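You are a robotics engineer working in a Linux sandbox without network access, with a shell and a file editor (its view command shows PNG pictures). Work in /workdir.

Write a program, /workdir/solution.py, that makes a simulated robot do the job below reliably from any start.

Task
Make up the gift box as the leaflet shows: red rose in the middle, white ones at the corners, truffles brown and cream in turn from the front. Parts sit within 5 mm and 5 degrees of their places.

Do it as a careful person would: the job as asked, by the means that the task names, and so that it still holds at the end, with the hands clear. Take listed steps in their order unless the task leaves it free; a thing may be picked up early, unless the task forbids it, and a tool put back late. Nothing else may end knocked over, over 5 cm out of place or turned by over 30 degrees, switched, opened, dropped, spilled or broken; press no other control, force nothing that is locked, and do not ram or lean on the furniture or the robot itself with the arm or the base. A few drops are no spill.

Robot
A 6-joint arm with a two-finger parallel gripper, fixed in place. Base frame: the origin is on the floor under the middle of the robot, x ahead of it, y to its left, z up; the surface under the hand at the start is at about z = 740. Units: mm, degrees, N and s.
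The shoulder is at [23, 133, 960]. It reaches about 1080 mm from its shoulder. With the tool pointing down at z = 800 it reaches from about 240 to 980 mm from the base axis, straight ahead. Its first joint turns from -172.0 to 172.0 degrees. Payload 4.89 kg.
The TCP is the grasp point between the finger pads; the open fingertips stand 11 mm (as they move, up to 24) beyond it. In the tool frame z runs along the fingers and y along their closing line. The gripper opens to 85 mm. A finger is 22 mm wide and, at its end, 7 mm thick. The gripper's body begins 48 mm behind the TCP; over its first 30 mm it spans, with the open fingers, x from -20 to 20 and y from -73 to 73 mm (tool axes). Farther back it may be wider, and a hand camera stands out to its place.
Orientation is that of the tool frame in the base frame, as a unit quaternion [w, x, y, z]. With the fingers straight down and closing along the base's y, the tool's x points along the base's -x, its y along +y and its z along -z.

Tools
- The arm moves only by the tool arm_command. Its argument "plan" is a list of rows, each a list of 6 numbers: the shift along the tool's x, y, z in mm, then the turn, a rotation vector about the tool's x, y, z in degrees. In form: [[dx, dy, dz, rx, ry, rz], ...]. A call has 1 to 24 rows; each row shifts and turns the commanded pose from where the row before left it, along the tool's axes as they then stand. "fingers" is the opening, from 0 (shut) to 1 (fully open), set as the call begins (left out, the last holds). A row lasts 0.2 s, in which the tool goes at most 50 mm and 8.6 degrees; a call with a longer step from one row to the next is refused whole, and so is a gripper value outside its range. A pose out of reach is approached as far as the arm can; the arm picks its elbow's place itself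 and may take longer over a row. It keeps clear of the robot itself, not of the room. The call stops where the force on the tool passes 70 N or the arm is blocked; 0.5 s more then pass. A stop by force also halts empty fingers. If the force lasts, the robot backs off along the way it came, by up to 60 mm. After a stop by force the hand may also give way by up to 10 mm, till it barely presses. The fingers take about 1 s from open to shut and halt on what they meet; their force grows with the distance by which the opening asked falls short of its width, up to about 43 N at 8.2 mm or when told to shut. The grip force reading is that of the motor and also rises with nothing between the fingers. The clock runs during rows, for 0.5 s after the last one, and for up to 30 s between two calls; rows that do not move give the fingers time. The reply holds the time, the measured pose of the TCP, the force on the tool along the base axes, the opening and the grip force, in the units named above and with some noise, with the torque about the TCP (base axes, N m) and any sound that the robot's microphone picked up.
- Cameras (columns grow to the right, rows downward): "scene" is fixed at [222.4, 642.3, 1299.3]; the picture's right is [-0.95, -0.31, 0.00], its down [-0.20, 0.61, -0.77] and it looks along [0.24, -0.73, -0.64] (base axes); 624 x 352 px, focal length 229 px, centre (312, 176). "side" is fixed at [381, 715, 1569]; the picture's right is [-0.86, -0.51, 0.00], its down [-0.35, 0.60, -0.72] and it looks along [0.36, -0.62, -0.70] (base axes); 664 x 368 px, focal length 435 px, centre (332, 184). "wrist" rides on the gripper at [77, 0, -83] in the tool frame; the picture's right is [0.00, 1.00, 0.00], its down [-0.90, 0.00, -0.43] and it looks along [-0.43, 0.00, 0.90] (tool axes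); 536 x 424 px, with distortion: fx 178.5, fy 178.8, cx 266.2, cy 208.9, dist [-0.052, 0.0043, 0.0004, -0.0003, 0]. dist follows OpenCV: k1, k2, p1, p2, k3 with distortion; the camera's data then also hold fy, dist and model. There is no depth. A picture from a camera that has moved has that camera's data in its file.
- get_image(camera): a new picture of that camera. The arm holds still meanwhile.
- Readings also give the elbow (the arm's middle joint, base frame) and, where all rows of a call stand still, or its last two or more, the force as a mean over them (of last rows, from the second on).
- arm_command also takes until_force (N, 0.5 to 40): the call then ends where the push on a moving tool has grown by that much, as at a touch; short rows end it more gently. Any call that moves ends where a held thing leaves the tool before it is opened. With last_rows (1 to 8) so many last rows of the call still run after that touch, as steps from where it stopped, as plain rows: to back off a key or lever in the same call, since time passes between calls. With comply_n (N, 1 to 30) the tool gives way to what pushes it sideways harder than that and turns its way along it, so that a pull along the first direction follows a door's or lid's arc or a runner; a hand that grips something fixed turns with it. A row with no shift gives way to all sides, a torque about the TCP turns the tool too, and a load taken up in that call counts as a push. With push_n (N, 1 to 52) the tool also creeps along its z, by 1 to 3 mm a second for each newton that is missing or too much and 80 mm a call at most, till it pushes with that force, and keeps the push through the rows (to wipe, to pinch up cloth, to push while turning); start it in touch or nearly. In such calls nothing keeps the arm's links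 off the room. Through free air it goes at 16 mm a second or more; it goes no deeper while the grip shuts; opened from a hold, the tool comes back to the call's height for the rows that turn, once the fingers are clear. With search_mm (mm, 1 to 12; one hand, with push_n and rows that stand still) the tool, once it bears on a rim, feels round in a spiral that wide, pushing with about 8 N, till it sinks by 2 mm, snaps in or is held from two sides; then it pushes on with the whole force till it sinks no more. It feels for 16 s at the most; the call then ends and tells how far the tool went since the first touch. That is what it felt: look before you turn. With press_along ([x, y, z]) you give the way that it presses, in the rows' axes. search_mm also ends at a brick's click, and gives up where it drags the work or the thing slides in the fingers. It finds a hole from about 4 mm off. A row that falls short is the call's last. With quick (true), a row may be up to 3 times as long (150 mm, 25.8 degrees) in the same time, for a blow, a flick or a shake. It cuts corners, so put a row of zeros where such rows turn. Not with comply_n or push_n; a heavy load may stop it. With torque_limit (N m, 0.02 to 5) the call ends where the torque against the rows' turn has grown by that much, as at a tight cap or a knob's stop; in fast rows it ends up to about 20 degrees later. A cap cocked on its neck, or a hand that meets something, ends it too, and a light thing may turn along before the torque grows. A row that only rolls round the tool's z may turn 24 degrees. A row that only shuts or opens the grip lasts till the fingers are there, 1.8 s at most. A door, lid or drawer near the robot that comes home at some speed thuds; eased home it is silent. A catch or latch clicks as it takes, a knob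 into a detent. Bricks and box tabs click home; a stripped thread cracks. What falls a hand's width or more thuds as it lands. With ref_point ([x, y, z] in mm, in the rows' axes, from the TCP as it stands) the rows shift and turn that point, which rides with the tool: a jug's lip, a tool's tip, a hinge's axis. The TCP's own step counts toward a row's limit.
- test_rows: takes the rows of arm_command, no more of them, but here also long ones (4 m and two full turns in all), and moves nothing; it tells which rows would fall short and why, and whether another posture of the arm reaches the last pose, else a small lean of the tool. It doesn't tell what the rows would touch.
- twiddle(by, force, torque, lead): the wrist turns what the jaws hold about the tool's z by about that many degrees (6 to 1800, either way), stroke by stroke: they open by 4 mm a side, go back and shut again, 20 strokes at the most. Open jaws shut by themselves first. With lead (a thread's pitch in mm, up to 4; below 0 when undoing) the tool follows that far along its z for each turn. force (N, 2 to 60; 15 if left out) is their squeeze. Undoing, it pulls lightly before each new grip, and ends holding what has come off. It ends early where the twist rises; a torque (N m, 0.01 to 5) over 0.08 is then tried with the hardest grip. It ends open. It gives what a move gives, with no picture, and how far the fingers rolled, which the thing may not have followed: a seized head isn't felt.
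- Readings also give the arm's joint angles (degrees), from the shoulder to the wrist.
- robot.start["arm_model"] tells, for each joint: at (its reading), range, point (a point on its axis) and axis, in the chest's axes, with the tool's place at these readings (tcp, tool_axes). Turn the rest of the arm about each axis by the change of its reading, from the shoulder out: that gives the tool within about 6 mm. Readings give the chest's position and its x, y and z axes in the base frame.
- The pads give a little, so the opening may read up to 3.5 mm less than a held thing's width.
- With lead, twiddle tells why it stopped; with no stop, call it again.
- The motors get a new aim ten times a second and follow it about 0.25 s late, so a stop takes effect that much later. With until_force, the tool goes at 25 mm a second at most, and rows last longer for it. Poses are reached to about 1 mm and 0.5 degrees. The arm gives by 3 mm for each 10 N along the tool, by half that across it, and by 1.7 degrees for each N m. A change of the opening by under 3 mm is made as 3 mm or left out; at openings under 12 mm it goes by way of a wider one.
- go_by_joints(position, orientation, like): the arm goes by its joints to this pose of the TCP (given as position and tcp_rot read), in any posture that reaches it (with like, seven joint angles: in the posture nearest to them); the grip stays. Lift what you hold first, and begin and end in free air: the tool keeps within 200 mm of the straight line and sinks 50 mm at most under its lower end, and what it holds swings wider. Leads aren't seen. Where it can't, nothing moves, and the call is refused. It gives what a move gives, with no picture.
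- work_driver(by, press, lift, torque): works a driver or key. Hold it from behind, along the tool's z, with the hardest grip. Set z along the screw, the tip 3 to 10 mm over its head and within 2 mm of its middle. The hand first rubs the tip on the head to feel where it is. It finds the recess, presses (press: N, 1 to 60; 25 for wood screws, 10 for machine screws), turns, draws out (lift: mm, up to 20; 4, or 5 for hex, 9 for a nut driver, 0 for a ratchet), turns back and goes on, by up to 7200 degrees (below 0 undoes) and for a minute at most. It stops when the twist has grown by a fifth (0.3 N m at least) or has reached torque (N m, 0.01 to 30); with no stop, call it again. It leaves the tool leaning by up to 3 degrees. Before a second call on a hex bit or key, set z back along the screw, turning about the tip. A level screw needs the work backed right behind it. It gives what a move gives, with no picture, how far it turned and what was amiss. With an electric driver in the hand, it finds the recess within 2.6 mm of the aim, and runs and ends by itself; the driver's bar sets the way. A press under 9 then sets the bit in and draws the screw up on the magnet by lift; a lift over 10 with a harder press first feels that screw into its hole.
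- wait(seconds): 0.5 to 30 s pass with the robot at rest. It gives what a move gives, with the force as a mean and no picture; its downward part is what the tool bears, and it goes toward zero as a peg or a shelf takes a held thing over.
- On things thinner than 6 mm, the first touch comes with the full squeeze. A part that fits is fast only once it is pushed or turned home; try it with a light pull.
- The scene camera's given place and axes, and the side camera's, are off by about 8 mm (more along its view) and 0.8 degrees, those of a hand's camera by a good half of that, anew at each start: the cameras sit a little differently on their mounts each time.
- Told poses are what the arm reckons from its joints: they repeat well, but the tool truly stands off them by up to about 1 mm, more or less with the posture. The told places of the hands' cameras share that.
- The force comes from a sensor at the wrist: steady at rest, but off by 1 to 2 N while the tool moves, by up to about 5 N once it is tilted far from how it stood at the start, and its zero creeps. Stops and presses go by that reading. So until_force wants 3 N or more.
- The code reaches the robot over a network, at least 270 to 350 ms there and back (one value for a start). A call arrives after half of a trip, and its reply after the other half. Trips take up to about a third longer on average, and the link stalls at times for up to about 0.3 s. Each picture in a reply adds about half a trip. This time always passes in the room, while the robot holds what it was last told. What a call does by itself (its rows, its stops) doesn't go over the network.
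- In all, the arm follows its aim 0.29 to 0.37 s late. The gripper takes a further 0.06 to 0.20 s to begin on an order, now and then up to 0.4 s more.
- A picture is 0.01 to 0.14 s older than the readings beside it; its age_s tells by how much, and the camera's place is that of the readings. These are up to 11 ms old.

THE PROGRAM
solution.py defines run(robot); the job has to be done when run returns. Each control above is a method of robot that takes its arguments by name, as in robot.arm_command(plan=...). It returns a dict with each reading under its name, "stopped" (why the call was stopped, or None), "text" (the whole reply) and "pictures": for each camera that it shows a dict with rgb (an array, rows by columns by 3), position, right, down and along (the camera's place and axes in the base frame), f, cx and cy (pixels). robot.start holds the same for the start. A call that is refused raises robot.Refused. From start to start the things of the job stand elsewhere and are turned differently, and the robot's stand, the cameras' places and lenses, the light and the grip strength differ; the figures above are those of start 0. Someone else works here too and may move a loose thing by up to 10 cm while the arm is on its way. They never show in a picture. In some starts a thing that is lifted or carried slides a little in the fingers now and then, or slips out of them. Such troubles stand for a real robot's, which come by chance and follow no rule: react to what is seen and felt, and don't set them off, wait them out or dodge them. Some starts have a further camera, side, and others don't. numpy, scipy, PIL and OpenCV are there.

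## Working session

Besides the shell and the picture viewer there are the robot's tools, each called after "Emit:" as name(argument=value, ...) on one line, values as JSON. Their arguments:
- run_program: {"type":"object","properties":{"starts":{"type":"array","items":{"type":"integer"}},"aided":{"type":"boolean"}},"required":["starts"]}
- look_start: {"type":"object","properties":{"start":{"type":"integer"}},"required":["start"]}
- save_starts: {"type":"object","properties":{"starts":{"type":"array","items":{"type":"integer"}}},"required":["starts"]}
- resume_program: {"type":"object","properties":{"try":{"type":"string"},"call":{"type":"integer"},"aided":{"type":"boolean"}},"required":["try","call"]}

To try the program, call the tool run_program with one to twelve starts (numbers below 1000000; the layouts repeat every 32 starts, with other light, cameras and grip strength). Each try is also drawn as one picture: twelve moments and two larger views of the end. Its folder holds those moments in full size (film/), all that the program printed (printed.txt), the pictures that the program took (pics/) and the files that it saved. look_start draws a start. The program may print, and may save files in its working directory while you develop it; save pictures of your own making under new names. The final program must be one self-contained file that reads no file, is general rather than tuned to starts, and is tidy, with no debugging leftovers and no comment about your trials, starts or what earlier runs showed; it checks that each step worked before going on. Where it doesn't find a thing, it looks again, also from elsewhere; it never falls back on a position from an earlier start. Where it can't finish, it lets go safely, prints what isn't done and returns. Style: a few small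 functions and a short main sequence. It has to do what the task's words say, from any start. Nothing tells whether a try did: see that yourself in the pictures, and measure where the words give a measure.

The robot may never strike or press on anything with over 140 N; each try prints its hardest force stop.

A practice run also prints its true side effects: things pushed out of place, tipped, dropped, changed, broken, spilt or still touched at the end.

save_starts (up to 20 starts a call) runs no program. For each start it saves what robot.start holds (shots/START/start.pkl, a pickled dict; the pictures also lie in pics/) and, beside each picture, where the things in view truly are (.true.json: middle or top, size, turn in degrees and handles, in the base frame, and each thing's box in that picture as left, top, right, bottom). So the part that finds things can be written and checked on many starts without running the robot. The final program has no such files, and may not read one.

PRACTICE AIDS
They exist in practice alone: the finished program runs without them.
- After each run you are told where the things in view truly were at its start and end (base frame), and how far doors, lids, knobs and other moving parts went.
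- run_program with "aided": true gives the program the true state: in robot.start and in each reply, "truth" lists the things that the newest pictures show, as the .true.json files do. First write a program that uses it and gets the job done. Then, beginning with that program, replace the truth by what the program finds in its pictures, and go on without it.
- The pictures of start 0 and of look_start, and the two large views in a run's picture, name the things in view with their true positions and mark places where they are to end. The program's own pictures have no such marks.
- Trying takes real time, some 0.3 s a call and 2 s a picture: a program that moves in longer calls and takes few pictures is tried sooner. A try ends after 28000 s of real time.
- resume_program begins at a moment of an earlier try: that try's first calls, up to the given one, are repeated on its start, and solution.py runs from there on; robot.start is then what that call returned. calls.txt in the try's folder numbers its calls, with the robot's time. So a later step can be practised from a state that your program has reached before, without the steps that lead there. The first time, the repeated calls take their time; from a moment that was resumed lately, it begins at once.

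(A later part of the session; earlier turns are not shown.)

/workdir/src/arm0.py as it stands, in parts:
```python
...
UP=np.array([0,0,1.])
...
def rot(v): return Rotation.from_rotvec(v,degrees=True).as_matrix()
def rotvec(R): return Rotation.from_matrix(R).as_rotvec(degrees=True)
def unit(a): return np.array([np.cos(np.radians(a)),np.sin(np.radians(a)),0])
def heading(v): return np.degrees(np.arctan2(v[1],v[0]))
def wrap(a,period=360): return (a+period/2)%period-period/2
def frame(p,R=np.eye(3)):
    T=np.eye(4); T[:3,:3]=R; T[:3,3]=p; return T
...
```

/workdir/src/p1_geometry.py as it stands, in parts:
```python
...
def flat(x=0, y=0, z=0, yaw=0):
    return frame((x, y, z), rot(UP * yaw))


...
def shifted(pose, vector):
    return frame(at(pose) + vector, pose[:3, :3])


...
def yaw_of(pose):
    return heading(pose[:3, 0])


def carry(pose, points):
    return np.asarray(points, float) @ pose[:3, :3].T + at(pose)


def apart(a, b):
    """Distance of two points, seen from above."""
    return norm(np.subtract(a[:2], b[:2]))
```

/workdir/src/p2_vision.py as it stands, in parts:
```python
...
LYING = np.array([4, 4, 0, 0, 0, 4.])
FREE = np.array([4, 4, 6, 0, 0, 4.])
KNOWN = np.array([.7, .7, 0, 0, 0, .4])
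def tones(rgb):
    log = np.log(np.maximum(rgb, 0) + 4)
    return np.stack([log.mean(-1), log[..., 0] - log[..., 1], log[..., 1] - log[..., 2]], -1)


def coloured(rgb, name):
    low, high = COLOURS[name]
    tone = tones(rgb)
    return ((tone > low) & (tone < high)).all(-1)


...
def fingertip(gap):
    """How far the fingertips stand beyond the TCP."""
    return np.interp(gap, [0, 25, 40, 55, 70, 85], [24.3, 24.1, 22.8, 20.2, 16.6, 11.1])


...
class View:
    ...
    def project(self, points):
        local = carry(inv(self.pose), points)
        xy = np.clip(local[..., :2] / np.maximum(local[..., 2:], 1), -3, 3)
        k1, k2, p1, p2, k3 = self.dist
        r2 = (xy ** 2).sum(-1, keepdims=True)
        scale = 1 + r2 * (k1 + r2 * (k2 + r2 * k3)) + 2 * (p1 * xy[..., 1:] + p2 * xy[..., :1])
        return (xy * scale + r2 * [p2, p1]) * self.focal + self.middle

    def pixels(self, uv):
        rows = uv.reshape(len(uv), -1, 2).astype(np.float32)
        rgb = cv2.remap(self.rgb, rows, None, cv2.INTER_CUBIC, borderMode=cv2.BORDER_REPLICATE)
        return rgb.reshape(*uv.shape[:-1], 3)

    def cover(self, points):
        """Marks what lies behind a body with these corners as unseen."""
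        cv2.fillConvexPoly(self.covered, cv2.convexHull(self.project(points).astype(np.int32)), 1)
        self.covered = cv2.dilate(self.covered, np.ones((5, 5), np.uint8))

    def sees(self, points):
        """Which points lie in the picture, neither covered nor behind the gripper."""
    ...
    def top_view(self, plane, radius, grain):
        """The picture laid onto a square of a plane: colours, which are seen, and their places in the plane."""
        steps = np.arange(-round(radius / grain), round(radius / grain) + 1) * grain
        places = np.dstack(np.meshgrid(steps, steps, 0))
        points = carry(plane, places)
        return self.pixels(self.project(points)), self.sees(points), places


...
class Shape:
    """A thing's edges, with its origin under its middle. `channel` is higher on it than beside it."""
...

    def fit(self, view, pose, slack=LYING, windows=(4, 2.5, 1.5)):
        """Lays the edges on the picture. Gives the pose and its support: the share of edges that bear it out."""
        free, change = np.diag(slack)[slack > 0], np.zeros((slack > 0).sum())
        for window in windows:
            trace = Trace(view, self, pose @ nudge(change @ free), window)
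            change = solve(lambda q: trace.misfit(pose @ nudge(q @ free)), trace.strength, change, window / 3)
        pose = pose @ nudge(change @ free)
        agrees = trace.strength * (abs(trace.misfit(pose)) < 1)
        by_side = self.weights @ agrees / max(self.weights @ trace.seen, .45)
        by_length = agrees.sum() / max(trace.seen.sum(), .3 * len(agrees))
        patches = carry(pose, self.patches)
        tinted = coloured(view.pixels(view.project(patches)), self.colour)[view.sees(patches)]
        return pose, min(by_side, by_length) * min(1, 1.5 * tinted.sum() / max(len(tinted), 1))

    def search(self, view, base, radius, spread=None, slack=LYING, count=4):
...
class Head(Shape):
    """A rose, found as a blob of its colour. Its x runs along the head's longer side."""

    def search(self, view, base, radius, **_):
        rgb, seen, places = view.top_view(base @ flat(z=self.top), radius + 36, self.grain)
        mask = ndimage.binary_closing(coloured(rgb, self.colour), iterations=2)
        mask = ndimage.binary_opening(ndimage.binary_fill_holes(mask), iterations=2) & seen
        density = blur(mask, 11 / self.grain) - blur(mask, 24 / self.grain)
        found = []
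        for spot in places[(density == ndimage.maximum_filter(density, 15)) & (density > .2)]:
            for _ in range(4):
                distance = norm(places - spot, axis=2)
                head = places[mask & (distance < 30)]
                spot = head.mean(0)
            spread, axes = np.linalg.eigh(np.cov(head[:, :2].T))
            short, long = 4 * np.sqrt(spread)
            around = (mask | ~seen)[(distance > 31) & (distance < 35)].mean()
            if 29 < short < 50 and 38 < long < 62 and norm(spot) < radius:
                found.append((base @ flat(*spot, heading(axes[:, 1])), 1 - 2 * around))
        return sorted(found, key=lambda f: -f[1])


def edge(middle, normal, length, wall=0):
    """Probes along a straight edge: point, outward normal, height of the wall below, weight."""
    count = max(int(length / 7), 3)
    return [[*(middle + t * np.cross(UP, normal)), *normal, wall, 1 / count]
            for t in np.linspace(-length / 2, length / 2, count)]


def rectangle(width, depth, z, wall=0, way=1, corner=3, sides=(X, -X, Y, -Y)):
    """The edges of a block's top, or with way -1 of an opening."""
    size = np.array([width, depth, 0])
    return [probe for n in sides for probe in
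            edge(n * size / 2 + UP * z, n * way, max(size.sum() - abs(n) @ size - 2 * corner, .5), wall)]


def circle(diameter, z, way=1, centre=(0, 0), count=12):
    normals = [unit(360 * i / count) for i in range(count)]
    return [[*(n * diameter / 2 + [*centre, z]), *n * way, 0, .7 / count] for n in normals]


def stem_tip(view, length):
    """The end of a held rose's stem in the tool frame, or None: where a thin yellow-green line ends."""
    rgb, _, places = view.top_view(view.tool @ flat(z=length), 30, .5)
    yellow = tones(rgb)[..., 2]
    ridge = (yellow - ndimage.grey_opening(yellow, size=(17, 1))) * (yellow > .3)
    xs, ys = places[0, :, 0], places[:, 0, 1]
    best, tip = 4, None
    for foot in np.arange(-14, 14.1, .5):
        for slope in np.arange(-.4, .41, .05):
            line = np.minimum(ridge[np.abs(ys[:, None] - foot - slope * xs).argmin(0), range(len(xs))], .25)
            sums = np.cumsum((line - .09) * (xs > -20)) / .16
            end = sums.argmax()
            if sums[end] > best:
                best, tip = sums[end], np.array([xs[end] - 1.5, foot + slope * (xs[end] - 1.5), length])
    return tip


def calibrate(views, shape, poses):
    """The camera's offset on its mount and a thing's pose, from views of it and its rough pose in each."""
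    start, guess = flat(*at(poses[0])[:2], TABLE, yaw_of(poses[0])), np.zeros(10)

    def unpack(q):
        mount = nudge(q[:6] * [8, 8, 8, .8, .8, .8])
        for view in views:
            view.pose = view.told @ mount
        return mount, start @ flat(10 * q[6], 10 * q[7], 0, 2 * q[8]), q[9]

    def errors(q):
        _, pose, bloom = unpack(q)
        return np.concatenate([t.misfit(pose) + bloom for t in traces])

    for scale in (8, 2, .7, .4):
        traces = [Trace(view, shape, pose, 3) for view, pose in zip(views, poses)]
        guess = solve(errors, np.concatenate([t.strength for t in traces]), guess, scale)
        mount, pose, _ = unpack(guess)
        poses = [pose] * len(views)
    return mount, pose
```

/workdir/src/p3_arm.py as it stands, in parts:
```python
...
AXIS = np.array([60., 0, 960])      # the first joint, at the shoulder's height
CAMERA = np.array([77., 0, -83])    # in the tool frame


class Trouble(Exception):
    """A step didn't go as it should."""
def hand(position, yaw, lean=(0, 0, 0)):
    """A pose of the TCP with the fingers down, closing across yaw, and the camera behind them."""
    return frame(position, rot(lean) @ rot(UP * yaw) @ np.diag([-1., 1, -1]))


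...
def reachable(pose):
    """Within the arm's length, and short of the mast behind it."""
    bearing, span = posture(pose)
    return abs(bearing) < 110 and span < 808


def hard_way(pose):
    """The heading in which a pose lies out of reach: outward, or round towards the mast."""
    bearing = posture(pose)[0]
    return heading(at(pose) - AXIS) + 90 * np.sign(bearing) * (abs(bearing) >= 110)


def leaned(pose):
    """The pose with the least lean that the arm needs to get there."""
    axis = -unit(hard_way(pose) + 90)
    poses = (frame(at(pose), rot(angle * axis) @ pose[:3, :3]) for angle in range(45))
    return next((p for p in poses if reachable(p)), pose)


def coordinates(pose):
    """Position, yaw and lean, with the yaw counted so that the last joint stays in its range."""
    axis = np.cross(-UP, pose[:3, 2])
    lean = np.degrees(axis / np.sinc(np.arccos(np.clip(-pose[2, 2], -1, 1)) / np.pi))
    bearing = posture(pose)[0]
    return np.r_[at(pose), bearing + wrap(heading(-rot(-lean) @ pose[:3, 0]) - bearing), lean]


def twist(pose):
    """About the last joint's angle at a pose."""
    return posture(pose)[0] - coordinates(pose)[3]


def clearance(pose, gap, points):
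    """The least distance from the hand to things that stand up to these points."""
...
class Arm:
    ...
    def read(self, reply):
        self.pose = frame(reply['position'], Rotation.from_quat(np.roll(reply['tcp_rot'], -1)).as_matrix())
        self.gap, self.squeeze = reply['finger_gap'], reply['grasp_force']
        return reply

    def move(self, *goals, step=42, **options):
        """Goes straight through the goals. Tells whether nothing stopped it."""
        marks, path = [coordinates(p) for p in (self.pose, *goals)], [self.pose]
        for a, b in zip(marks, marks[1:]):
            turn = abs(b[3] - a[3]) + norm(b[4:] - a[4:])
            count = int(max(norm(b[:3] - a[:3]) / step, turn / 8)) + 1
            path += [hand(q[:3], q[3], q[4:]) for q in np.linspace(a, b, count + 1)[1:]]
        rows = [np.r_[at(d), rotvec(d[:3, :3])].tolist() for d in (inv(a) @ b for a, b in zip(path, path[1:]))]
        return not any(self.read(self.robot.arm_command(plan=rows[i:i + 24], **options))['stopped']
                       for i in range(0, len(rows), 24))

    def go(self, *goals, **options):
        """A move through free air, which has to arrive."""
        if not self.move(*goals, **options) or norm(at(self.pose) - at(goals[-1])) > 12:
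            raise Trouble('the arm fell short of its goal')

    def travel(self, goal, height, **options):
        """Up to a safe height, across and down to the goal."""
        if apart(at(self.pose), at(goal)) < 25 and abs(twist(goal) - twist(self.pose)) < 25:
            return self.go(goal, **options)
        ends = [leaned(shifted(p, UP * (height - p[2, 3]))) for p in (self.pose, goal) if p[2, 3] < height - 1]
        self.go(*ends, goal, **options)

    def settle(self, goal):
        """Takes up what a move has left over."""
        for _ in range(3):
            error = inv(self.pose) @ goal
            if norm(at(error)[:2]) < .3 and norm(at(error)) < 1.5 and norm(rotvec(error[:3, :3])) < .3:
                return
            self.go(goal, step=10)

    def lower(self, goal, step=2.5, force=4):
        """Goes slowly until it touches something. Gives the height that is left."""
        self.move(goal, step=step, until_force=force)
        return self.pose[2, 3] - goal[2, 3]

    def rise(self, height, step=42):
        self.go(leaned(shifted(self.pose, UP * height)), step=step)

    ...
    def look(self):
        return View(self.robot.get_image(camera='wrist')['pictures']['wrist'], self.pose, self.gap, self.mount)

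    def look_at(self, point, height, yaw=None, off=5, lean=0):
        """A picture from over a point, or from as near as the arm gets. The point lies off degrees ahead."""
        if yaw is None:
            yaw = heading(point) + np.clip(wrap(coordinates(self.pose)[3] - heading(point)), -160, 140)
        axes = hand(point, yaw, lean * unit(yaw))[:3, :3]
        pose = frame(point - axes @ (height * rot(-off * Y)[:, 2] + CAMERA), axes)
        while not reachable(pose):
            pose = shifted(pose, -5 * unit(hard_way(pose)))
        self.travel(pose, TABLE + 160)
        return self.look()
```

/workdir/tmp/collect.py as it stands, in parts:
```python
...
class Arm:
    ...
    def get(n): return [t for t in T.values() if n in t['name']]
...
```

View /workdir/tmp/a.png

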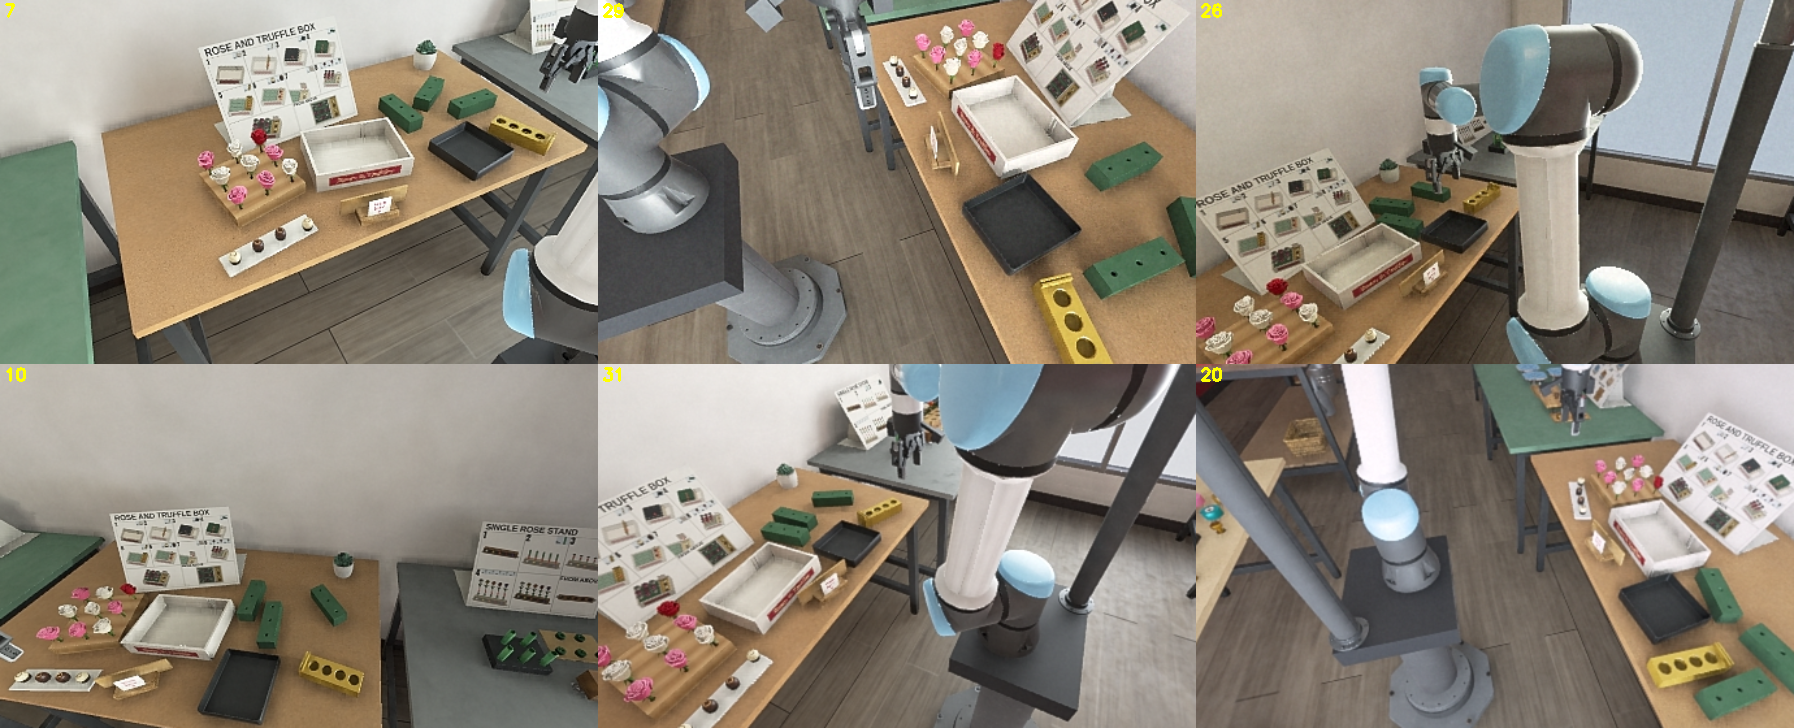

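```bash
cd /workdir; rm -f src/arm0.py
python3 - <<'E'
s=open('src/p2_vision.py').read()
a=s.index('def stem_tip'); b=s.index('def calibrate')
new='''def stem_end(view, plane):
    """Where a held rose's stem, a thin yellow-green line, ends in a plane of the hand; or None."""
    rgb, _, places = view.top_view(plane, 30, .5)
    yellow = tones(rgb)[..., 2]
    ridge = np.minimum((yellow - ndimage.grey_opening(yellow, size=(17, 1))) * (yellow > .3), .25) - .09
    xs, ys = places[0, :, 0], places[:, 0, 1]
    lines = np.array([y + slope * xs for y in np.arange(-14, 14.1, .5) for slope in np.arange(-.4, .41, .05)])
    sums = np.cumsum(ridge[np.searchsorted(ys, lines - .25), range(len(xs))] * (xs > -20), axis=1)
    line, end = np.unravel_index(sums.argmax(), sums.shape)
    return carry(plane, [xs[end - 3], lines[line, end - 3], 0]) if sums.max() > .7 else None


'''
s=s[:a]+new+s[b:]
s=s.replace('''    def search(self, view, base, radius, **_):
''','''    def fit(self, view, pose, *_):
        patches = carry(pose, self.patches)
        tinted = coloured(view.pixels(view.project(patches)), self.colour)[view.sees(patches)]
        return pose, tinted.sum() / max(len(tinted), 4)

    def search(self, view, base, radius, *_, **__):
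''')
s=s.replace('''    def fit(self, view, pose, slack=LYING, windows=(4, 2.5, 1.5)):
''','''    def corners(self, pose):
        """Points whose hull holds the thing."""
        return carry(pose, [*self.points, *(self.points - np.outer(self.walls, UP)), np.zeros(3)])

    def tinted(self, view, pose):
        """The share of its patches in sight that have its colour."""
        patches = carry(pose, self.patches)
        right = coloured(view.pixels(view.project(patches)), self.colour)[view.sees(patches)]
        return right.sum() / max(len(right), 1)

    def fit(self, view, pose, slack=LYING, windows=(4, 2.5, 1.5)):
''')
s=s.replace('''        patches = carry(pose, self.patches)
        tinted = coloured(view.pixels(view.project(patches)), self.colour)[view.sees(patches)]
        return pose, min(by_side, by_length) * min(1, 1.5 * tinted.sum() / max(len(tinted), 1))
''','''        return pose, min(by_side, by_length) * min(1, 1.5 * self.tinted(view, pose))
''')
s=s.replace('''        patches = carry(pose, self.patches)
        tinted = coloured(view.pixels(view.project(patches)), self.colour)[view.sees(patches)]
        return pose, tinted.sum() / max(len(tinted), 4)
''','''        return pose, self.tinted(view, pose)
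''')
s=s.replace('''def circle(diameter, z, way=1, centre=(0, 0), count=12):
    normals = [unit(360 * i / count) for i in range(count)]
    return [[*(n * diameter / 2 + [*centre, z]), *n * way, 0, .7 / count] for n in normals]''','''def circle(diameter, z, way=1, centre=(0, 0), count=12, wall=0):
    normals = [unit(360 * i / count) for i in range(count)]
    return [[*(n * diameter / 2 + [*centre, z]), *n * way, wall, .7 / count] for n in normals]''')
s=s.replace('''        self.covered = dummy''','')
s=s.replace('''        cv2.fillConvexPoly(self.covered, cv2.convexHull(self.project(points).astype(np.int32)), 1)
        self.covered = cv2.dilate(self.covered, np.ones((5, 5), np.uint8))''','''        hull = cv2.convexHull(self.project(points).astype(np.int32))
        cv2.polylines(cv2.fillConvexPoly(self.covered, hull, 1), [hull], True, 1, 5)''')
open('src/p2_vision.py','w').write(s)

s=open('src/p3_arm.py').read()
a=s.index('    def travel'); b=s.index('    def settle')
s=s[:a]+'''    def travel(self, goal):
        """Up to a safe height, across and down to the goal. Long ways keep to the nearer end's radius."""
        distance = apart(at(self.pose), at(goal))
        if distance < 25 and abs(twist(goal) - twist(self.pose)) < 25:
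            return self.go(goal)
        way = [shifted(p, UP * max(CRUISE - p[2, 3], 0)) for p in (self.pose, goal)]
        near, far = sorted(way, key=lambda p: norm(at(p)[:2]))
        excess = norm(at(far)[:2]) - norm(at(near)[:2])
        if excess > 60 and distance > excess + 60:
            way.insert(1, shifted(far, -excess * unit(heading(at(far)))))
        self.go(*map(leaned, way), goal)

'''+s[b:]
a=s.index('    def lower'); b=s.index('    def rise')
s=s[:a]+'''    def lower(self, goal, step=5, force=4):
        """Goes slowly until it touches something. Gives the height that is left."""
        self.move(goal, step=step, until_force=force)
        return self.pose[2, 3] - goal[2, 3]

    def enter(self, goal, depth, step=2.5):
        """Lines up over an opening that deep and goes in until it touches. Gives the height that is left."""
        entry = shifted(goal, UP * (depth + 5))
        if self.lower(entry) < 2:
            self.settle(entry)
            self.lower(goal, step)
        return self.pose[2, 3] - goal[2, 3]

'''+s[b:]
s=s.replace("self.travel(pose, TABLE + 160)","self.travel(pose)")
s=s.replace("CAMERA = np.array([77., 0, -83])    # in the tool frame\n","CAMERA = np.array([77., 0, -83])    # in the tool frame\nCRUISE = TABLE + 225                # the TCP's height at which a load clears everything\n")
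s=s.replace("count = int(max(norm(b[:3] - a[:3]) / step, turn / 8)) + 1","count = int(np.ceil(max(norm(b[:3] - a[:3]) / step, turn / 8)))")
open('src/p3_arm.py','w').write(s)
E
cat > src/p4_parts.py <<'E'
# ---------------------------------------------------------------- the parts and the leaflet's steps
# The box's x runs to the right and its y to the back, as seen from its label.

WELLS = (-65.6, -26.8, 12.1, 50.9)      # along the insert, from the front
SLOT = 80.4                             # the card's place along the insert
ROWS = (-56, 0, 56)                     # the roses' grid
FLOOR = 8                               # the box's

BOX = Shape(rectangle(268, 194, 60, wall=60) + rectangle(252, 178, 60, way=-1)[::2], 60, (0, 0, 1), 'white')
PLATE = Shape(rectangle(230, 60, 4), 4, (0, 0, 1), 'white')
BOARD = Shape(rectangle(6, 175, 50), 50, (0, 1, 0), 'wood', inset=3, grain=2)
TRAY = Shape(rectangle(168, 174, 36, wall=36, corner=9), 36, (-1, 0, .8), 'black', twins=(flat(yaw=90),))
RIM = Shape(rectangle(168, 174, 36, corner=9, sides=(-X, Y, -Y)), 36, (-.33, -.33, -.33), 'black')
FOAM = Shape(rectangle(159, 54, 44, wall=44) + [p for x in ROWS for p in circle(9, 43, -1, (x, 0), 8)],
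             44, (-.8, 1, -.2), 'green')
GOLD = Shape(edge([28.5, -8, 38], X, 152, 38) + edge([-28.5, -8, 38], -X, 152, 38)
             + edge([0, -87, 38], -Y, 50, 38) + edge([0, 87, 50], Y, 50, 50)
             + edge([0, SLOT - 1.6, 50], Y, 50) + edge([0, SLOT + 1.6, 50], -Y, 50)
             + [p for y in WELLS for p in circle(29, 38, -1, (0, y))],
             38, (0, 1, -1), 'gold', period=360, inset=2.5, twins=(flat(y=WELLS[0] + WELLS[3], yaw=180),))
PAPER = Shape(rectangle(2, 55, 60), 60, (0, 0, 1), 'pale', inset=1, grain=1)


@dataclass(eq=False)
class Part:
    name: str
    shape: Shape
    foot: float             # its height over the table while it waits
    grips: list             # (x, y, yaw) of the hand on it
    depth: float            # of the fingertips below its top
    width: float            # between the fingers
    opening: float          # to take it
    closing: tuple          # openings to ask for, until it's felt
    release: float          # how far the fingers open to let go
    sink: float             # how far it goes down into the box or the part that takes it
    drop: float = 0         # the last of that way, which it slides by itself: there's no room for the fingers
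    boxed: Shape = None     # how it looks in the box, if different
    beside: tuple = ()      # a shape next to which it waits, and the places there

    def grasp(self, grip):
        """The hand's pose on the part."""
        return hand([*grip[:2], self.shape.top - self.depth + fingertip(self.width)], grip[2])


def truffle(name, channel, colour, x):
    ring = Shape(circle(14.6, 30) + circle(9.6, 30, -1), 30, channel, colour, 1, spots=circle(4, 30), grain=1)
    return Part(name, ring, 3.5, [(0, 0, 90)], 16.5, 25.6, 38, (0,), 6, 16, beside=(PLATE, (x, 0), (-x, 0)))


def rose(colour):
    spots = circle(10, 92) + circle(22, 92)
    head = Head(circle(50, 92, wall=25), 92, None, colour, spots=spots, grain=1.5)
    return Part(colour + ' rose', head, 5, [(0, 0, 0)], 22, 37, 52, (43, 40, 37, 34, 31), 8, 45)


DIVIDER = Part('divider', BOARD, 6, [(0, 0, 90)], 16, 6, 20, (0,), 8, 52, boxed=replace(BOARD, channel=(1, 0, -1)))
LINER = Part('liner', TRAY, 0, [(82.6, 0, 90)], 8, 2.8, 20, (0,), 11, 52, drop=23, boxed=RIM)
BAR = Part('foam bar', FOAM, 0, [(x, 0, 0) for x in (0, -20, 20)], 9, 47.6, 62, (44,), 10, 48, drop=15)
INSERT = Part('insert', GOLD, 0, [(0, -7.35, 180), (0, -7.35, 0)], 10, 16.4, 30, (0,), 11, 52)
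CARD = Part('card', PAPER, 6.5, [(0, 0, 90)], 15, 1.6, 18, (0,), 12, 12, beside=(BOARD, (33, 0), (-33, 0)))
BROWN = truffle('brown truffle', (1, 0, -.8), 'brown', 29)
CREAM = truffle('cream truffle', (0, -.5, -.5), 'pale', 87)
RED, WHITE, PINK = rose('red'), rose('white'), rose('pink')


@dataclass(eq=False)
class Step:
    part: Part
    place: np.ndarray       # on its base
    base: 'Step' = None     # the step whose part takes it; the box if None


def leaflet():
    liner, insert = Step(LINER, flat(-38.3, 0, FLOOR)), Step(INSERT, flat(95, 0, FLOOR))
    bars = {row: Step(BAR, flat(0, 1.005 * row, 4), liner) for row in sorted(ROWS, key=abs, reverse=True)}
    truffles = [Step(part, flat(0, y, 22), insert) for part, y in zip((BROWN, CREAM, BROWN, CREAM), WELLS)]
    card = Step(CARD, flat(0, SLOT, 38, 90), insert)
    roses = [Step(part, flat(x, 0, -1, 45), bars[row]) for off_middle, part in ((0, RED), (2, WHITE), (1, PINK))
             for row in ROWS[::-1] for x in ROWS if np.count_nonzero([x, row]) == off_middle]
    return [Step(DIVIDER, flat(56, 0, FLOOR)), liner, *bars.values(), insert, *truffles, card, *roses]


E
cat > src/p5_job.py <<'E'
# ---------------------------------------------------------------- finding things

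@dataclass(eq=False)
class Sighting:
    shape: Shape
    pose: np.ndarray
    support: float


class Bench:
    """What the camera has found: the box, the parts in it and the loose ones around it."""

    def __init__(self, arm):
        self.arm, self.box, self.built, self.loose = arm, None, {}, []

    def find_box(self):
        ahead = heading(at(self.arm.pose if self.box is None else self.box))
        for turn in (0, -30, 30, -60, 60, 15, -15, 45, -45):
            spot = flat(*740 * unit(ahead + turn)[:2], TABLE)
            view = self.arm.look_at(at(spot), 430, ahead + turn)
            for pose, support in BOX.search(view, spot, 300, slack=FREE)[:1]:
                if support > (.45 if self.built else .65):
                    facing = heading(at(pose)) - 90
                    self.box = flat(*at(pose)[:2], TABLE, facing + wrap(yaw_of(pose) - facing, 180))
                    return
        raise Trouble('the box is not in sight')

    def calibrate(self):
        """Finds how the camera sits on the hand, from views all round the box."""
        for _ in range(3):
            self.find_box()
            views = []
            for height, yaw, lean, x in ((240, 90, 0, 0), (240, -90, 0, 0), (150, -45, -15, 0), (170, 0, 0, 50),
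                                         (170, 0, 0, -50), (150, 45, 15, 0)):
                middle = carry(self.box, [x, 0, BOX.top])
                views.append(self.arm.look_at(middle, height, yaw_of(self.box) + 90 + yaw, lean=lean))
                found = BOX.search(views[-1], self.box, 25, 5, FREE)[:1] or [(self.box, 0)]
                self.arm.mount, self.box = calibrate(views, BOX, [self.box] * (len(views) - 1) + [found[0][0]])
                if min(BOX.fit(view, self.box, KNOWN)[1] for view in views) < .6:
                    break
            else:
                self.home = self.box
                return
        raise Trouble('the views of the box disagree')

    def on_table(self, pose):
        """Whether a place is neither in the box nor on the leaflet behind it."""
        x, y, _ = abs(carry(inv(self.box), at(pose)))
        across, back, _ = carry(inv(self.home), at(pose))
        return (x > 134 or y > 97) and back < 135 + 1.2 * max(abs(across) - 150, 0)

    def survey(self, parts, radius=800, turn=0):
        """Looks over the whole table for these parts."""
        wanted = {part.shape: part.foot for part in parts if part.shape.grain > 1} | {PLATE: 0}
        self.loose = [s for s in self.loose if s.shape not in wanted]
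        for offset in (27, 8, -11, -30):
            azimuth = heading(at(self.home)) + offset + turn
            spot = radius * unit(azimuth) + UP * TABLE
            view = self.arm.look_at(spot, 390, azimuth - 90, off=0)
            for shape, foot in wanted.items():
                for pose, support in shape.search(view, frame(spot + UP * foot), 380, count=6):
                    if support > .6 and self.on_table(pose):
                        self.note(Sighting(shape, pose, support - apart(at(pose), spot) / 3000))

    def note(self, new):
        same = [s for s in self.loose if s.shape is new.shape and apart(at(s.pose), at(new.pose)) < 35]
        self.loose = [s for s in self.loose if s not in same] + [max([new, *same], key=lambda s: s.support)]

    def sightings(self, shape):
        """The likeliest first, and among sure ones the nearest."""
        return sorted((s for s in self.loose if s.shape is shape),
                      key=lambda s: (-min(s.support, .75), norm(at(s.pose))))

    def look_closely(self, shape, pose, radius=130):
        """The pose of a thing that should be near this one, from straight above it; or None."""
        height = max(TABLE + 250 - pose[2, 3] - shape.top, 150)
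        for rise in (0, 110):
            for _ in range(3):
                view = self.arm.look_at(carry(pose, UP * shape.top), height + rise)
                found = [p for p, support in shape.search(view, pose, radius) if support > .65 and self.on_table(p)]
                if not found:
                    break
                nearest = min(found, key=lambda p: apart(at(p), at(pose)) // 20)
                shift, pose, rise = apart(at(nearest), at(pose)), nearest, 0
                if shift < 12:
                    return pose
        return None

    def confirm(self, sighting):
        pose = self.look_closely(sighting.shape, sighting.pose)
        if pose is None:
            self.loose.remove(sighting)
        else:
            sighting.pose, sighting.support = pose, 1
        return pose is not None

    def locate(self, part, parts):
        """A fresh sighting of a part. Looks over the table again, from elsewhere, where it's missing."""
        for again in ((740, 9), (860, -9), None):
            for sighting in self.sightings(part.shape):
                if self.confirm(sighting):
                    return sighting
            if again:
                self.survey(parts, *again)
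        raise Trouble(f'no {part.name} is in sight')

    def note_beside(self, sighting, parts):
        for part in {part for part in parts if part.beside[:1] == (sighting.shape,)}:
            self.loose = [s for s in self.loose if s.shape is not part.shape]
            for spot in part.beside[1:]:
                pose = sighting.pose @ flat(*spot)
                pose[2, 3] = TABLE + part.foot
                self.loose.append(Sighting(part.shape, pose, 1))

    def obstacles(self, but):
        """Points on the tops of all other things, and on the leaflet."""
        leaflet = [[x, 150 + .5 * z, z] for x in range(-260, 261, 20) for z in range(0, 261, 20)]
        loose = [carry(s.pose, s.shape.points) for s in self.loose if s is not but and s.support > .7]
        return np.vstack([carry(self.home, leaflet), carry(self.box, BOX.points), *loose])

    def see_box(self, view):
        """Updates the box's pose from a view. Tells whether it was there."""
        for step, pose in self.built.items():
            if isinstance(step.part.shape, Head):
                view.cover(step.part.shape.corners(self.box @ pose))
        found = [BOX.fit(view, self.box)]
        if found[0][1] < .8:
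            found += BOX.search(view, self.box, 130, 45)
        pose, support = max(found, key=lambda f: f[1])
        if support > .6:
            self.box = pose
        return support > .6

    def see_built(self, view, step, slack=KNOWN):
        pose, support = (step.part.boxed or step.part.shape).fit(view, self.box @ self.built[step], slack)
        if support > .5:
            self.built[step] = inv(self.box) @ pose
        return support > .5

    def place(self, step):
        """Where a step's part belongs, in the base frame."""
        return self.box @ self.built.get(step.base, np.eye(4)) @ step.place


# ---------------------------------------------------------------- the job

class Job:
    def __init__(self, robot):
        self.arm = Arm(robot)
        self.bench = Bench(self.arm)
        self.todo = leaflet()
        self.held = self.origin = None      # the part's pose in the hand, and the hand's pose as it took it

    @property
    def parts(self):
        return [step.part for step in self.todo]

    def plan_grip(self, part, sighting):
        """The hand's best pose on a part: clear of other things, upright and with room for the wrist to turn."""
        obstacles, plans = self.bench.obstacles(but=sighting), []
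        for turn in (0, 180) if part.shape.period < 360 else (0,):
            pose = sighting.pose @ flat(yaw=turn)
            for rank, grip in enumerate(part.grips):
                upright = pose @ part.grasp(grip)
                goal = shifted(leaned(shifted(upright, UP * 45)), -UP * 45)
                lean = norm(coordinates(goal)[4:])
                if reachable(goal) and lean <= (15 if isinstance(part.shape, Head) else 2):
                    room = min(clearance(goal, part.opening, obstacles), 12)
                    cost = rank + lean - room + abs(twist(goal)) / 60 + 50 * (abs(twist(goal)) > 165)
                    plans.append((cost, len(plans), goal, pose))
        return min(plans)[2:] if plans else (None, None)

    def pull(self, part, pose):
        """Draws a part that lies out of reach nearer, with the fingertips of the leaning hand."""
        arm, top = self.arm, carry(pose, UP * part.shape.top)
        away = hard_way(hand(top + UP * 65, 0))
        outline = carry(pose, part.shape.points) - top
        far_edge = (outline @ unit(away))[abs(outline @ unit(away + 90)) < 8].max()

        def tips(reach, lean, height):
            axes = hand(top, heading(top) + 150, -lean * unit(away + 90))[:3, :3]
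            return frame(top + reach * unit(away) + UP * height - fingertip(0) * axes[:, 2], axes)

        for reach in [far_edge + 14] * int(far_edge < 45) + [20, 10, 0, -10, -20]:
            for lean in range(30, 56, 4):
                if reachable(tips(reach, lean, 26)) and reachable(tips(reach, lean, -12)):
                    arm.grip(0)
                    arm.travel(tips(reach - 40, lean, 80))
                    arm.go(tips(reach, lean, 26))
                    height = arm.lower(tips(reach, lean, -12), step=2, force=3) - 13.5
                    arm.go(tips(reach, lean, height), tips(reach - 70, lean, height), step=10)
                    return arm.go(tips(reach - 100, lean, 80))
        raise Trouble(f'the {part.name} lies out of reach')

    def take(self, part):
        arm, bench = self.arm, self.bench
        for _ in range(7):
            sighting = bench.locate(part, self.parts)
            goal, pose = self.plan_grip(part, sighting)
            if goal is not None:
                break
            self.pull(part, sighting.pose)
        else:
            raise Trouble(f'the {part.name} does not come nearer')
        bench.note_beside(sighting, self.parts)
        on_part = inv(pose) @ goal
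        arm.grip(part.opening)
        arm.travel(shifted(goal, UP * 45))
        pose, support = part.shape.fit(arm.look(), pose)
        if support < .55:
            raise Trouble(f'the {part.name} is no longer there')
        if arm.enter(pose @ on_part, part.depth) > 2.5:
            raise Trouble(f'the fingers met something at the {part.name}')
        self.origin = arm.pose
        for gap in part.closing:
            arm.grip(gap)
            if arm.gap > gap + 1.1:
                break
        if arm.gap < gap + .7 or abs(arm.gap - part.width) > 2 + part.width / 6:
            arm.grip(part.opening)
            raise Trouble(f'the grip missed the {part.name}')
        self.held = inv(arm.pose) @ pose
        bench.loose.remove(sighting)
        self.taken = sighting
        arm.rise(45, step=15)

    def see_held(self, view, part):
        """Updates the part's pose in the hand."""
        pose = view.tool @ self.held
        if isinstance(part.shape, Head):
            tip = stem_end(view, frame(at(pose), view.tool[:3, :3]))
            if tip is None:
                raise Trouble(f"the {part.name}'s stem is not in sight")
            stem = at(view.tool) - tip
            pose = frame(tip, Rotation.align_vectors(stem, pose[:3, 2])[0].as_matrix() @ pose[:3, :3])
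        else:
            pose, support = (part.boxed or part.shape).fit(view, pose, LYING, (6, 3, 1.5))
            if support < .4:
                raise Trouble(f'the {part.name} sits askew in the hand')
        self.held = inv(view.tool) @ pose
        view.cover(part.shape.corners(pose))

    def put(self, step):
        arm, bench, part = self.arm, self.bench, step.part
        for shift in ((0, 0), (0, 0), (.8, .8), (-.8, -.8), (.8, -.8), (-.8, .8)):
            hover = bench.place(step) @ inv(self.held)
            height = TABLE + (130 if isinstance(part.shape, Head) else 90)
            arm.travel(shifted(hover, UP * (height - bench.place(step)[2, 3])))
            view = arm.look()
            self.see_held(view, part)
            if not bench.see_box(view):
                arm.rise(110)
                view = arm.look()
                view.cover(part.shape.corners(view.tool @ self.held))
                if not bench.see_box(view):
                    raise Trouble('the box is not where it was')
                continue
            if step.base:
                bench.see_built(view, step.base)
            goal = bench.place(step) @ flat(*shift, part.drop or -2) @ inv(self.held)
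            if apart(at(goal), at(arm.pose)) > 25:
                continue
            arm.go(shifted(goal, UP * (arm.pose[2, 3] - goal[2, 3])), step=10)
            left = arm.enter(goal, part.sink - part.drop + 2, min(part.sink / 14, 2.5))
            if left < 2 + min(.4 * part.sink, 8):
                return self.release(part)
            arm.rise(20, step=10)
        raise Trouble(f'the {part.name} does not go in')

    def release(self, part):
        self.arm.grip(self.arm.gap + part.release)
        self.held = None
        self.arm.rise(40, step=15)

    def inspect(self, step):
        """Checks from above that a part sits in its place."""
        bench = self.bench
        view = self.arm.look_at(carry(bench.place(step), UP * step.part.shape.top), 200)
        if not bench.see_box(view):
            raise Trouble('the box is not where it was')
        if step.base:
            bench.see_built(view, step.base)
        bench.built[step] = inv(bench.box) @ bench.place(step)
        seen = bench.see_built(view, step, LYING) or isinstance(step.part.shape, Head)
        error = inv(bench.place(step)) @ bench.box @ bench.built[step]
        if not seen or norm(at(error)) > 4.5 or abs(yaw_of(error)) > 4.5:
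            print(f'the {step.part.name} does not sit in its place')

    def put_back(self, part):
        """Returns a held part to where it was taken, and gets the hand clear."""
        if self.held is not None:
            self.arm.travel(shifted(self.origin, UP * 60))
            self.arm.enter(self.origin, 20)
            self.release(part)
            self.bench.loose.append(self.taken)
        self.arm.rise(max(CRUISE - self.arm.pose[2, 3], 1))

    def install(self, step):
        for _ in range(4):
            try:
                self.take(step.part)
                self.put(step)
                return self.inspect(step)
            except Trouble as trouble:
                print(trouble)
                self.put_back(step.part)
        raise Trouble(f'gave up on the {step.part.name}')


def run(robot):
    job = Job(robot)
    try:
        job.bench.calibrate()
        job.bench.survey(job.parts)
        for plate in job.bench.sightings(PLATE)[:1]:
            job.bench.note_beside(plate, job.parts)
        while job.todo:
            job.install(job.todo[0])
            job.todo.pop(0)
        print('The gift box is made up.')
    except Trouble as trouble:
        print(f'Stopped, because {trouble}. Not done:', ', '.join(part.name for part in job.parts))
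    job.arm.rise(100)
E
cat > dev/debug.py <<'E'


# ================= development logging
import pickle, time, traceback
np.set_printoptions(precision=1, suppress=True, linewidth=200)
_LOG = open('log.txt', 'w'); _PICS = {}; _STATE = dict(call=0, truth=None, t=0)
def say(*a):
    _LOG.write('[%d %.0fs] ' % (_STATE['call'], _STATE['t']) + ' '.join(str(x) for x in a) + '\n'); _LOG.flush()
def _p(T):
    if T is None: return 'None'
    tilt = np.degrees(np.arccos(min(1, abs(T[2, 2]))))
    return '(%.1f %.1f %.1f y%.1f%s)' % (*T[:3, 3], yaw_of(T), ' t%.1f' % tilt if tilt > .3 else '')
class _Robot:
    def __init__(s, r): s.r = r; s.start = r.start; s.Refused = r.Refused
    def arm_command(s, **k):
        _STATE['call'] += 1; r = s.r.arm_command(**k); _STATE['t'] = r['time']
        if r['stopped'] or 'sound' in r['text'] or 'thud' in r['text']: say('   STOP', r['stopped'], r.get('sound'), r['position'], r['wrist_force'], r['moment'], r['finger_gap'])
        if 'fingers' in k: say('   grip %.1f -> %.1f f%.1f F%s' % (k['fingers'] * 85, r['finger_gap'], r['grasp_force'], r['wrist_force']))
        return r
    def get_image(s, **k):
        _STATE['call'] += 1; r = s.r.get_image(**k); _STATE['truth'] = r.get('truth'); return r
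_print = print
def print(*a):
    say('PRINT', *a); _print('[%d]' % _STATE['call'], *a)
_look = Arm.look
def _lk(s):
    v = _look(s); j = _STATE['job']
    _PICS[_STATE['call']] = dict(tool=s.pose, gap=s.gap, mount=s.mount, truth=_STATE['truth'], box=j.bench.box, held=getattr(j, 'held', None),
                                 built=[(k.part.name, p) for k, p in j.bench.built.items()])
    return v
Arm.look = _lk
def _fmt(x):
    if isinstance(x, np.ndarray) and x.shape == (4, 4): return _p(x)
    if isinstance(x, (tuple, list)): return '[' + ' '.join(_fmt(y) for y in x[:3]) + ']'
    if isinstance(x, Shape): return x.colour
    if isinstance(x, Part): return x.name
    if isinstance(x, Step): return x.part.name
    if isinstance(x, Sighting): return x.shape.colour + _p(x.pose) + '%.2f' % x.support
    if isinstance(x, (float, np.floating)): return '%.2f' % x
    if isinstance(x, View): return 'v'
    return str(x)
def _wrap(cls, name, extra=None, pre=False):
    if not hasattr(cls, name): return
    f = getattr(cls, name)
    def g(s, *a, **k):
        if pre: say(name.upper(), *map(_fmt, a))
        r = f(s, *a, **k)
        if not pre or extra: say(' ', name, *map(_fmt, a), '->', _fmt(r), extra(s, *a) if extra else '')
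        return r
    setattr(cls, name, g)
def _wrapfit(cls):
    f = cls.fit; depth = [0]
    def g(s, view, pose, *a, **k):
        r = f(s, view, pose, *a, **k)
        if not _STATE.get('searching'): say('    fit', s.colour, 'by', _p(inv(pose) @ r[0]), '%.2f' % r[1])
        return r
    cls.fit = g
    h = cls.search
    def k(s, *a, **kw):
        _STATE['searching'] = 1; r = h(s, *a, **kw); _STATE['searching'] = 0
        if a[2] < 290: say('    search', s.colour, _fmt(r))
        return r
    cls.search = k
_wrapfit(Shape); _wrapfit(Head)
_wrap(Bench, 'find_box', lambda s: _p(s.box)); _wrap(Bench, 'calibrate', lambda s: _p(s.box) + str(at(s.arm.mount)) + str(rotvec(s.arm.mount[:3, :3])))
_wrap(Bench, 'survey', lambda s, *a: '\n' + '\n'.join('        ' + _fmt(x) for x in s.loose))
_wrap(Bench, 'see_built', lambda s, v, st, *a: _p(s.built.get(st)))
_wrap(Job, 'plan_grip'); _wrap(Job, 'see_held', lambda s, *a: str(at(s.held)) + str(rotvec(s.held[:3, :3] @ np.diag([-1, 1, -1.]) @ rot(UP * -yaw_of(np.diag([-1, 1, -1., 1]) @ s.held)).T * 0 + np.eye(3)))[:0] + ' up' + str(100 * s.held[:3, 2]))
_wrap(Arm, 'enter'); 
for _n in ('install', 'pull', 'put', 'inspect', 'put_back'): _wrap(Job, _n, pre=True)
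_init = Job.__init__
def _in(s, r): _STATE['job'] = s; _init(s, r)
Job.__init__ = _in
_run = run
def run(robot):
    t = time.time()
    try: _run(_Robot(robot))
    except Exception: say(traceback.format_exc()); _print(traceback.format_exc()[-700:])
    pickle.dump(_PICS, open('pics.pkl', 'wb')); say('END real %.0f s' % (time.time() - t))
E
cat > build.sh <<'E'
#!/bin/bash
cd /workdir; cat src/p[0-9]_*.py > solution.py; [ "$1" = final ] || cat dev/debug.py >> solution.py; python3 -c "import solution" && wc -l solution.py; rm -rf __pycache__ log.txt
E
chmod +x build.sh; ./build.sh
```

```text
981 solution.py
```

Emit:
run_program(starts=[32,33], aided=true)

```text
start 32: the program ran to its end; ended at 326 s after 138 calls; force stops 0; side effects: none; picture: runs/015_start32/film.png
truly, at the start (base frame, mm): wooden gift box middle [757.0, 39.0, 770.0], turned -90.0 degrees; plywood divider middle [603.0, 87.0, 771.0], turned 14.0 degrees; plastic liner middle [646.0, -205.0, 758.0], turned -91.0 degrees; foam bar middle [849.0, -140.0, 762.0], turned -1.0 degrees; foam bar middle [906.0, -274.0, 762.0], turned -30.0 degrees; foam bar middle [881.0, -438.0, 762.0], turned -51.0 degrees; short rose middle [760.0, 441.0, 795.0], turned -70.0 degrees; short rose middle [831.0, 469.0, 795.0], turned -30.0 degrees; short rose middle [740.0, 274.0, 795.0], turned 10.0 degrees; short rose middle [810.0, 300.0, 795.0], turned 50.0 degrees; short rose middle [884.0, 324.0, 795.0], turned 90.0 degrees; short rose middle [686.0, 414.0, 795.0], turned 130.0 degrees; short rose middle [855.0, 395.0, 795.0], turned 170.0 degrees; short rose middle [714.0, 343.0, 795.0], turned -150.0 degrees; short rose middle [785.0, 369.0, 795.0], turned -110.0 degrees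; truffle insert middle [640.0, -478.0, 765.0], turned 133.0 degrees
truly, at the end (base frame, mm): wooden gift box middle [757.0, 39.0, 770.0], turned -90.0 degrees; plywood divider middle [757.0, -17.0, 773.0], turned 90.0 degrees; plastic liner middle [756.0, 87.0, 792.0], turned -90.0 degrees; foam bar middle [849.0, -140.0, 762.0], turned -1.0 degrees; foam bar middle [906.0, -274.0, 762.0], turned -30.0 degrees; foam bar middle [881.0, -438.0, 762.0], turned -51.0 degrees; short rose middle [760.0, 441.0, 795.0], turned -70.0 degrees; short rose middle [831.0, 469.0, 795.0], turned -30.0 degrees; short rose middle [740.0, 274.0, 795.0], turned 10.0 degrees; short rose middle [810.0, 300.0, 795.0], turned 50.0 degrees; short rose middle [884.0, 324.0, 795.0], turned 90.0 degrees; short rose middle [686.0, 414.0, 795.0], turned 130.0 degrees; short rose middle [855.0, 395.0, 795.0], turned 170.0 degrees; short rose middle [714.0, 343.0, 795.0], turned -150.0 degrees; short rose middle [785.0, 369.0, 795.0], turned -110.0 degrees; truffle insert middle [640.0, -478.0, 765.0], turned 133.0 degrees
[83] the box is not where it was
[100] no liner is in sight
[118] no liner is in sight
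[136] no liner is in sight
[137] Stopped, because gave up on the liner. Not done: liner, foam bar, foam bar, foam bar, insert, brown truffle, cream truffle, brown truffle, cream truffle, card, red rose, white rose, white rose, white rose, white rose, pink rose, pink rose, pink rose, pink rose

start 33: the program ran to its end; ended at 484 s after 249 calls; force stops 0; side effects: none; picture: runs/015_start33/film.png
truly, at the start (base frame, mm): wooden gift box middle [732.0, -60.0, 770.0], turned -86.0 degrees; plywood divider middle [574.0, -88.0, 771.0], turned 1.0 degrees; plastic liner middle [577.0, -341.0, 758.0], turned -89.0 degrees; foam bar middle [802.0, -267.0, 762.0], turned -5.0 degrees; foam bar middle [862.0, -373.0, 762.0], turned -21.0 degrees; foam bar middle [824.0, -526.0, 762.0], turned -17.0 degrees; short rose middle [745.0, 351.0, 795.0], turned -79.0 degrees; short rose middle [819.0, 367.0, 795.0], turned -39.0 degrees; short rose middle [698.0, 190.0, 795.0], turned 1.0 degrees; short rose middle [771.0, 204.0, 795.0], turned 41.0 degrees; short rose middle [849.0, 216.0, 795.0], turned 81.0 degrees; short rose middle [667.0, 337.0, 795.0], turned 121.0 degrees; short rose middle [831.0, 291.0, 795.0], turned 161.0 degrees; short rose middle [683.0, 262.0, 795.0], turned -159.0 degrees; short rose middle [758.0, 276.0, 795.0], turned -119.0 degrees; truffle insert middle [592.0, -580.0, 765.0], turned 166.0 degrees
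truly, at the end (base frame, mm): wooden gift box middle [733.0, -58.0, 770.0], turned -85.0 degrees; plywood divider middle [738.0, -113.0, 773.0], turned 95.0 degrees; plastic liner middle [729.0, -18.0, 766.0], turned -85.0 degrees; foam bar middle [672.0, -24.0, 774.0], turned -85.0 degrees; foam bar middle [780.0, -10.0, 790.0], turned -86.0 degrees; foam bar middle [644.0, -341.0, 762.0], turned -29.0 degrees; short rose middle [745.0, 351.0, 795.0], turned -79.0 degrees; short rose middle [819.0, 367.0, 795.0], turned -39.0 degrees; short rose middle [698.0, 190.0, 795.0], turned 1.0 degrees; short rose middle [771.0, 204.0, 795.0], turned 41.0 degrees; short rose middle [849.0, 216.0, 795.0], turned 81.0 degrees; short rose middle [667.0, 337.0, 795.0], turned 121.0 degrees; short rose middle [831.0, 291.0, 795.0], turned 161.0 degrees; short rose middle [683.0, 262.0, 795.0], turned -159.0 degrees; short rose middle [758.0, 276.0, 795.0], turned -119.0 degrees; truffle insert middle [592.0, -580.0, 765.0], turned 166.0 degrees
[75] the foam bar is no longer there
[116] the foam bar sits askew in the hand
[149] the foam bar does not sit in its place
[163] the foam bar sits askew in the hand
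[185] the arm fell short of its goal
[217] the foam bar sits askew in the hand
[239] the foam bar sits askew in the hand
[248] Stopped, because gave up on the foam bar. Not done: foam bar, insert, brown truffle, cream truffle, brown truffle, cream truffle, card, red rose, white rose, white rose, white rose, white rose, pink rose, pink rose, pink rose, pink rose
```

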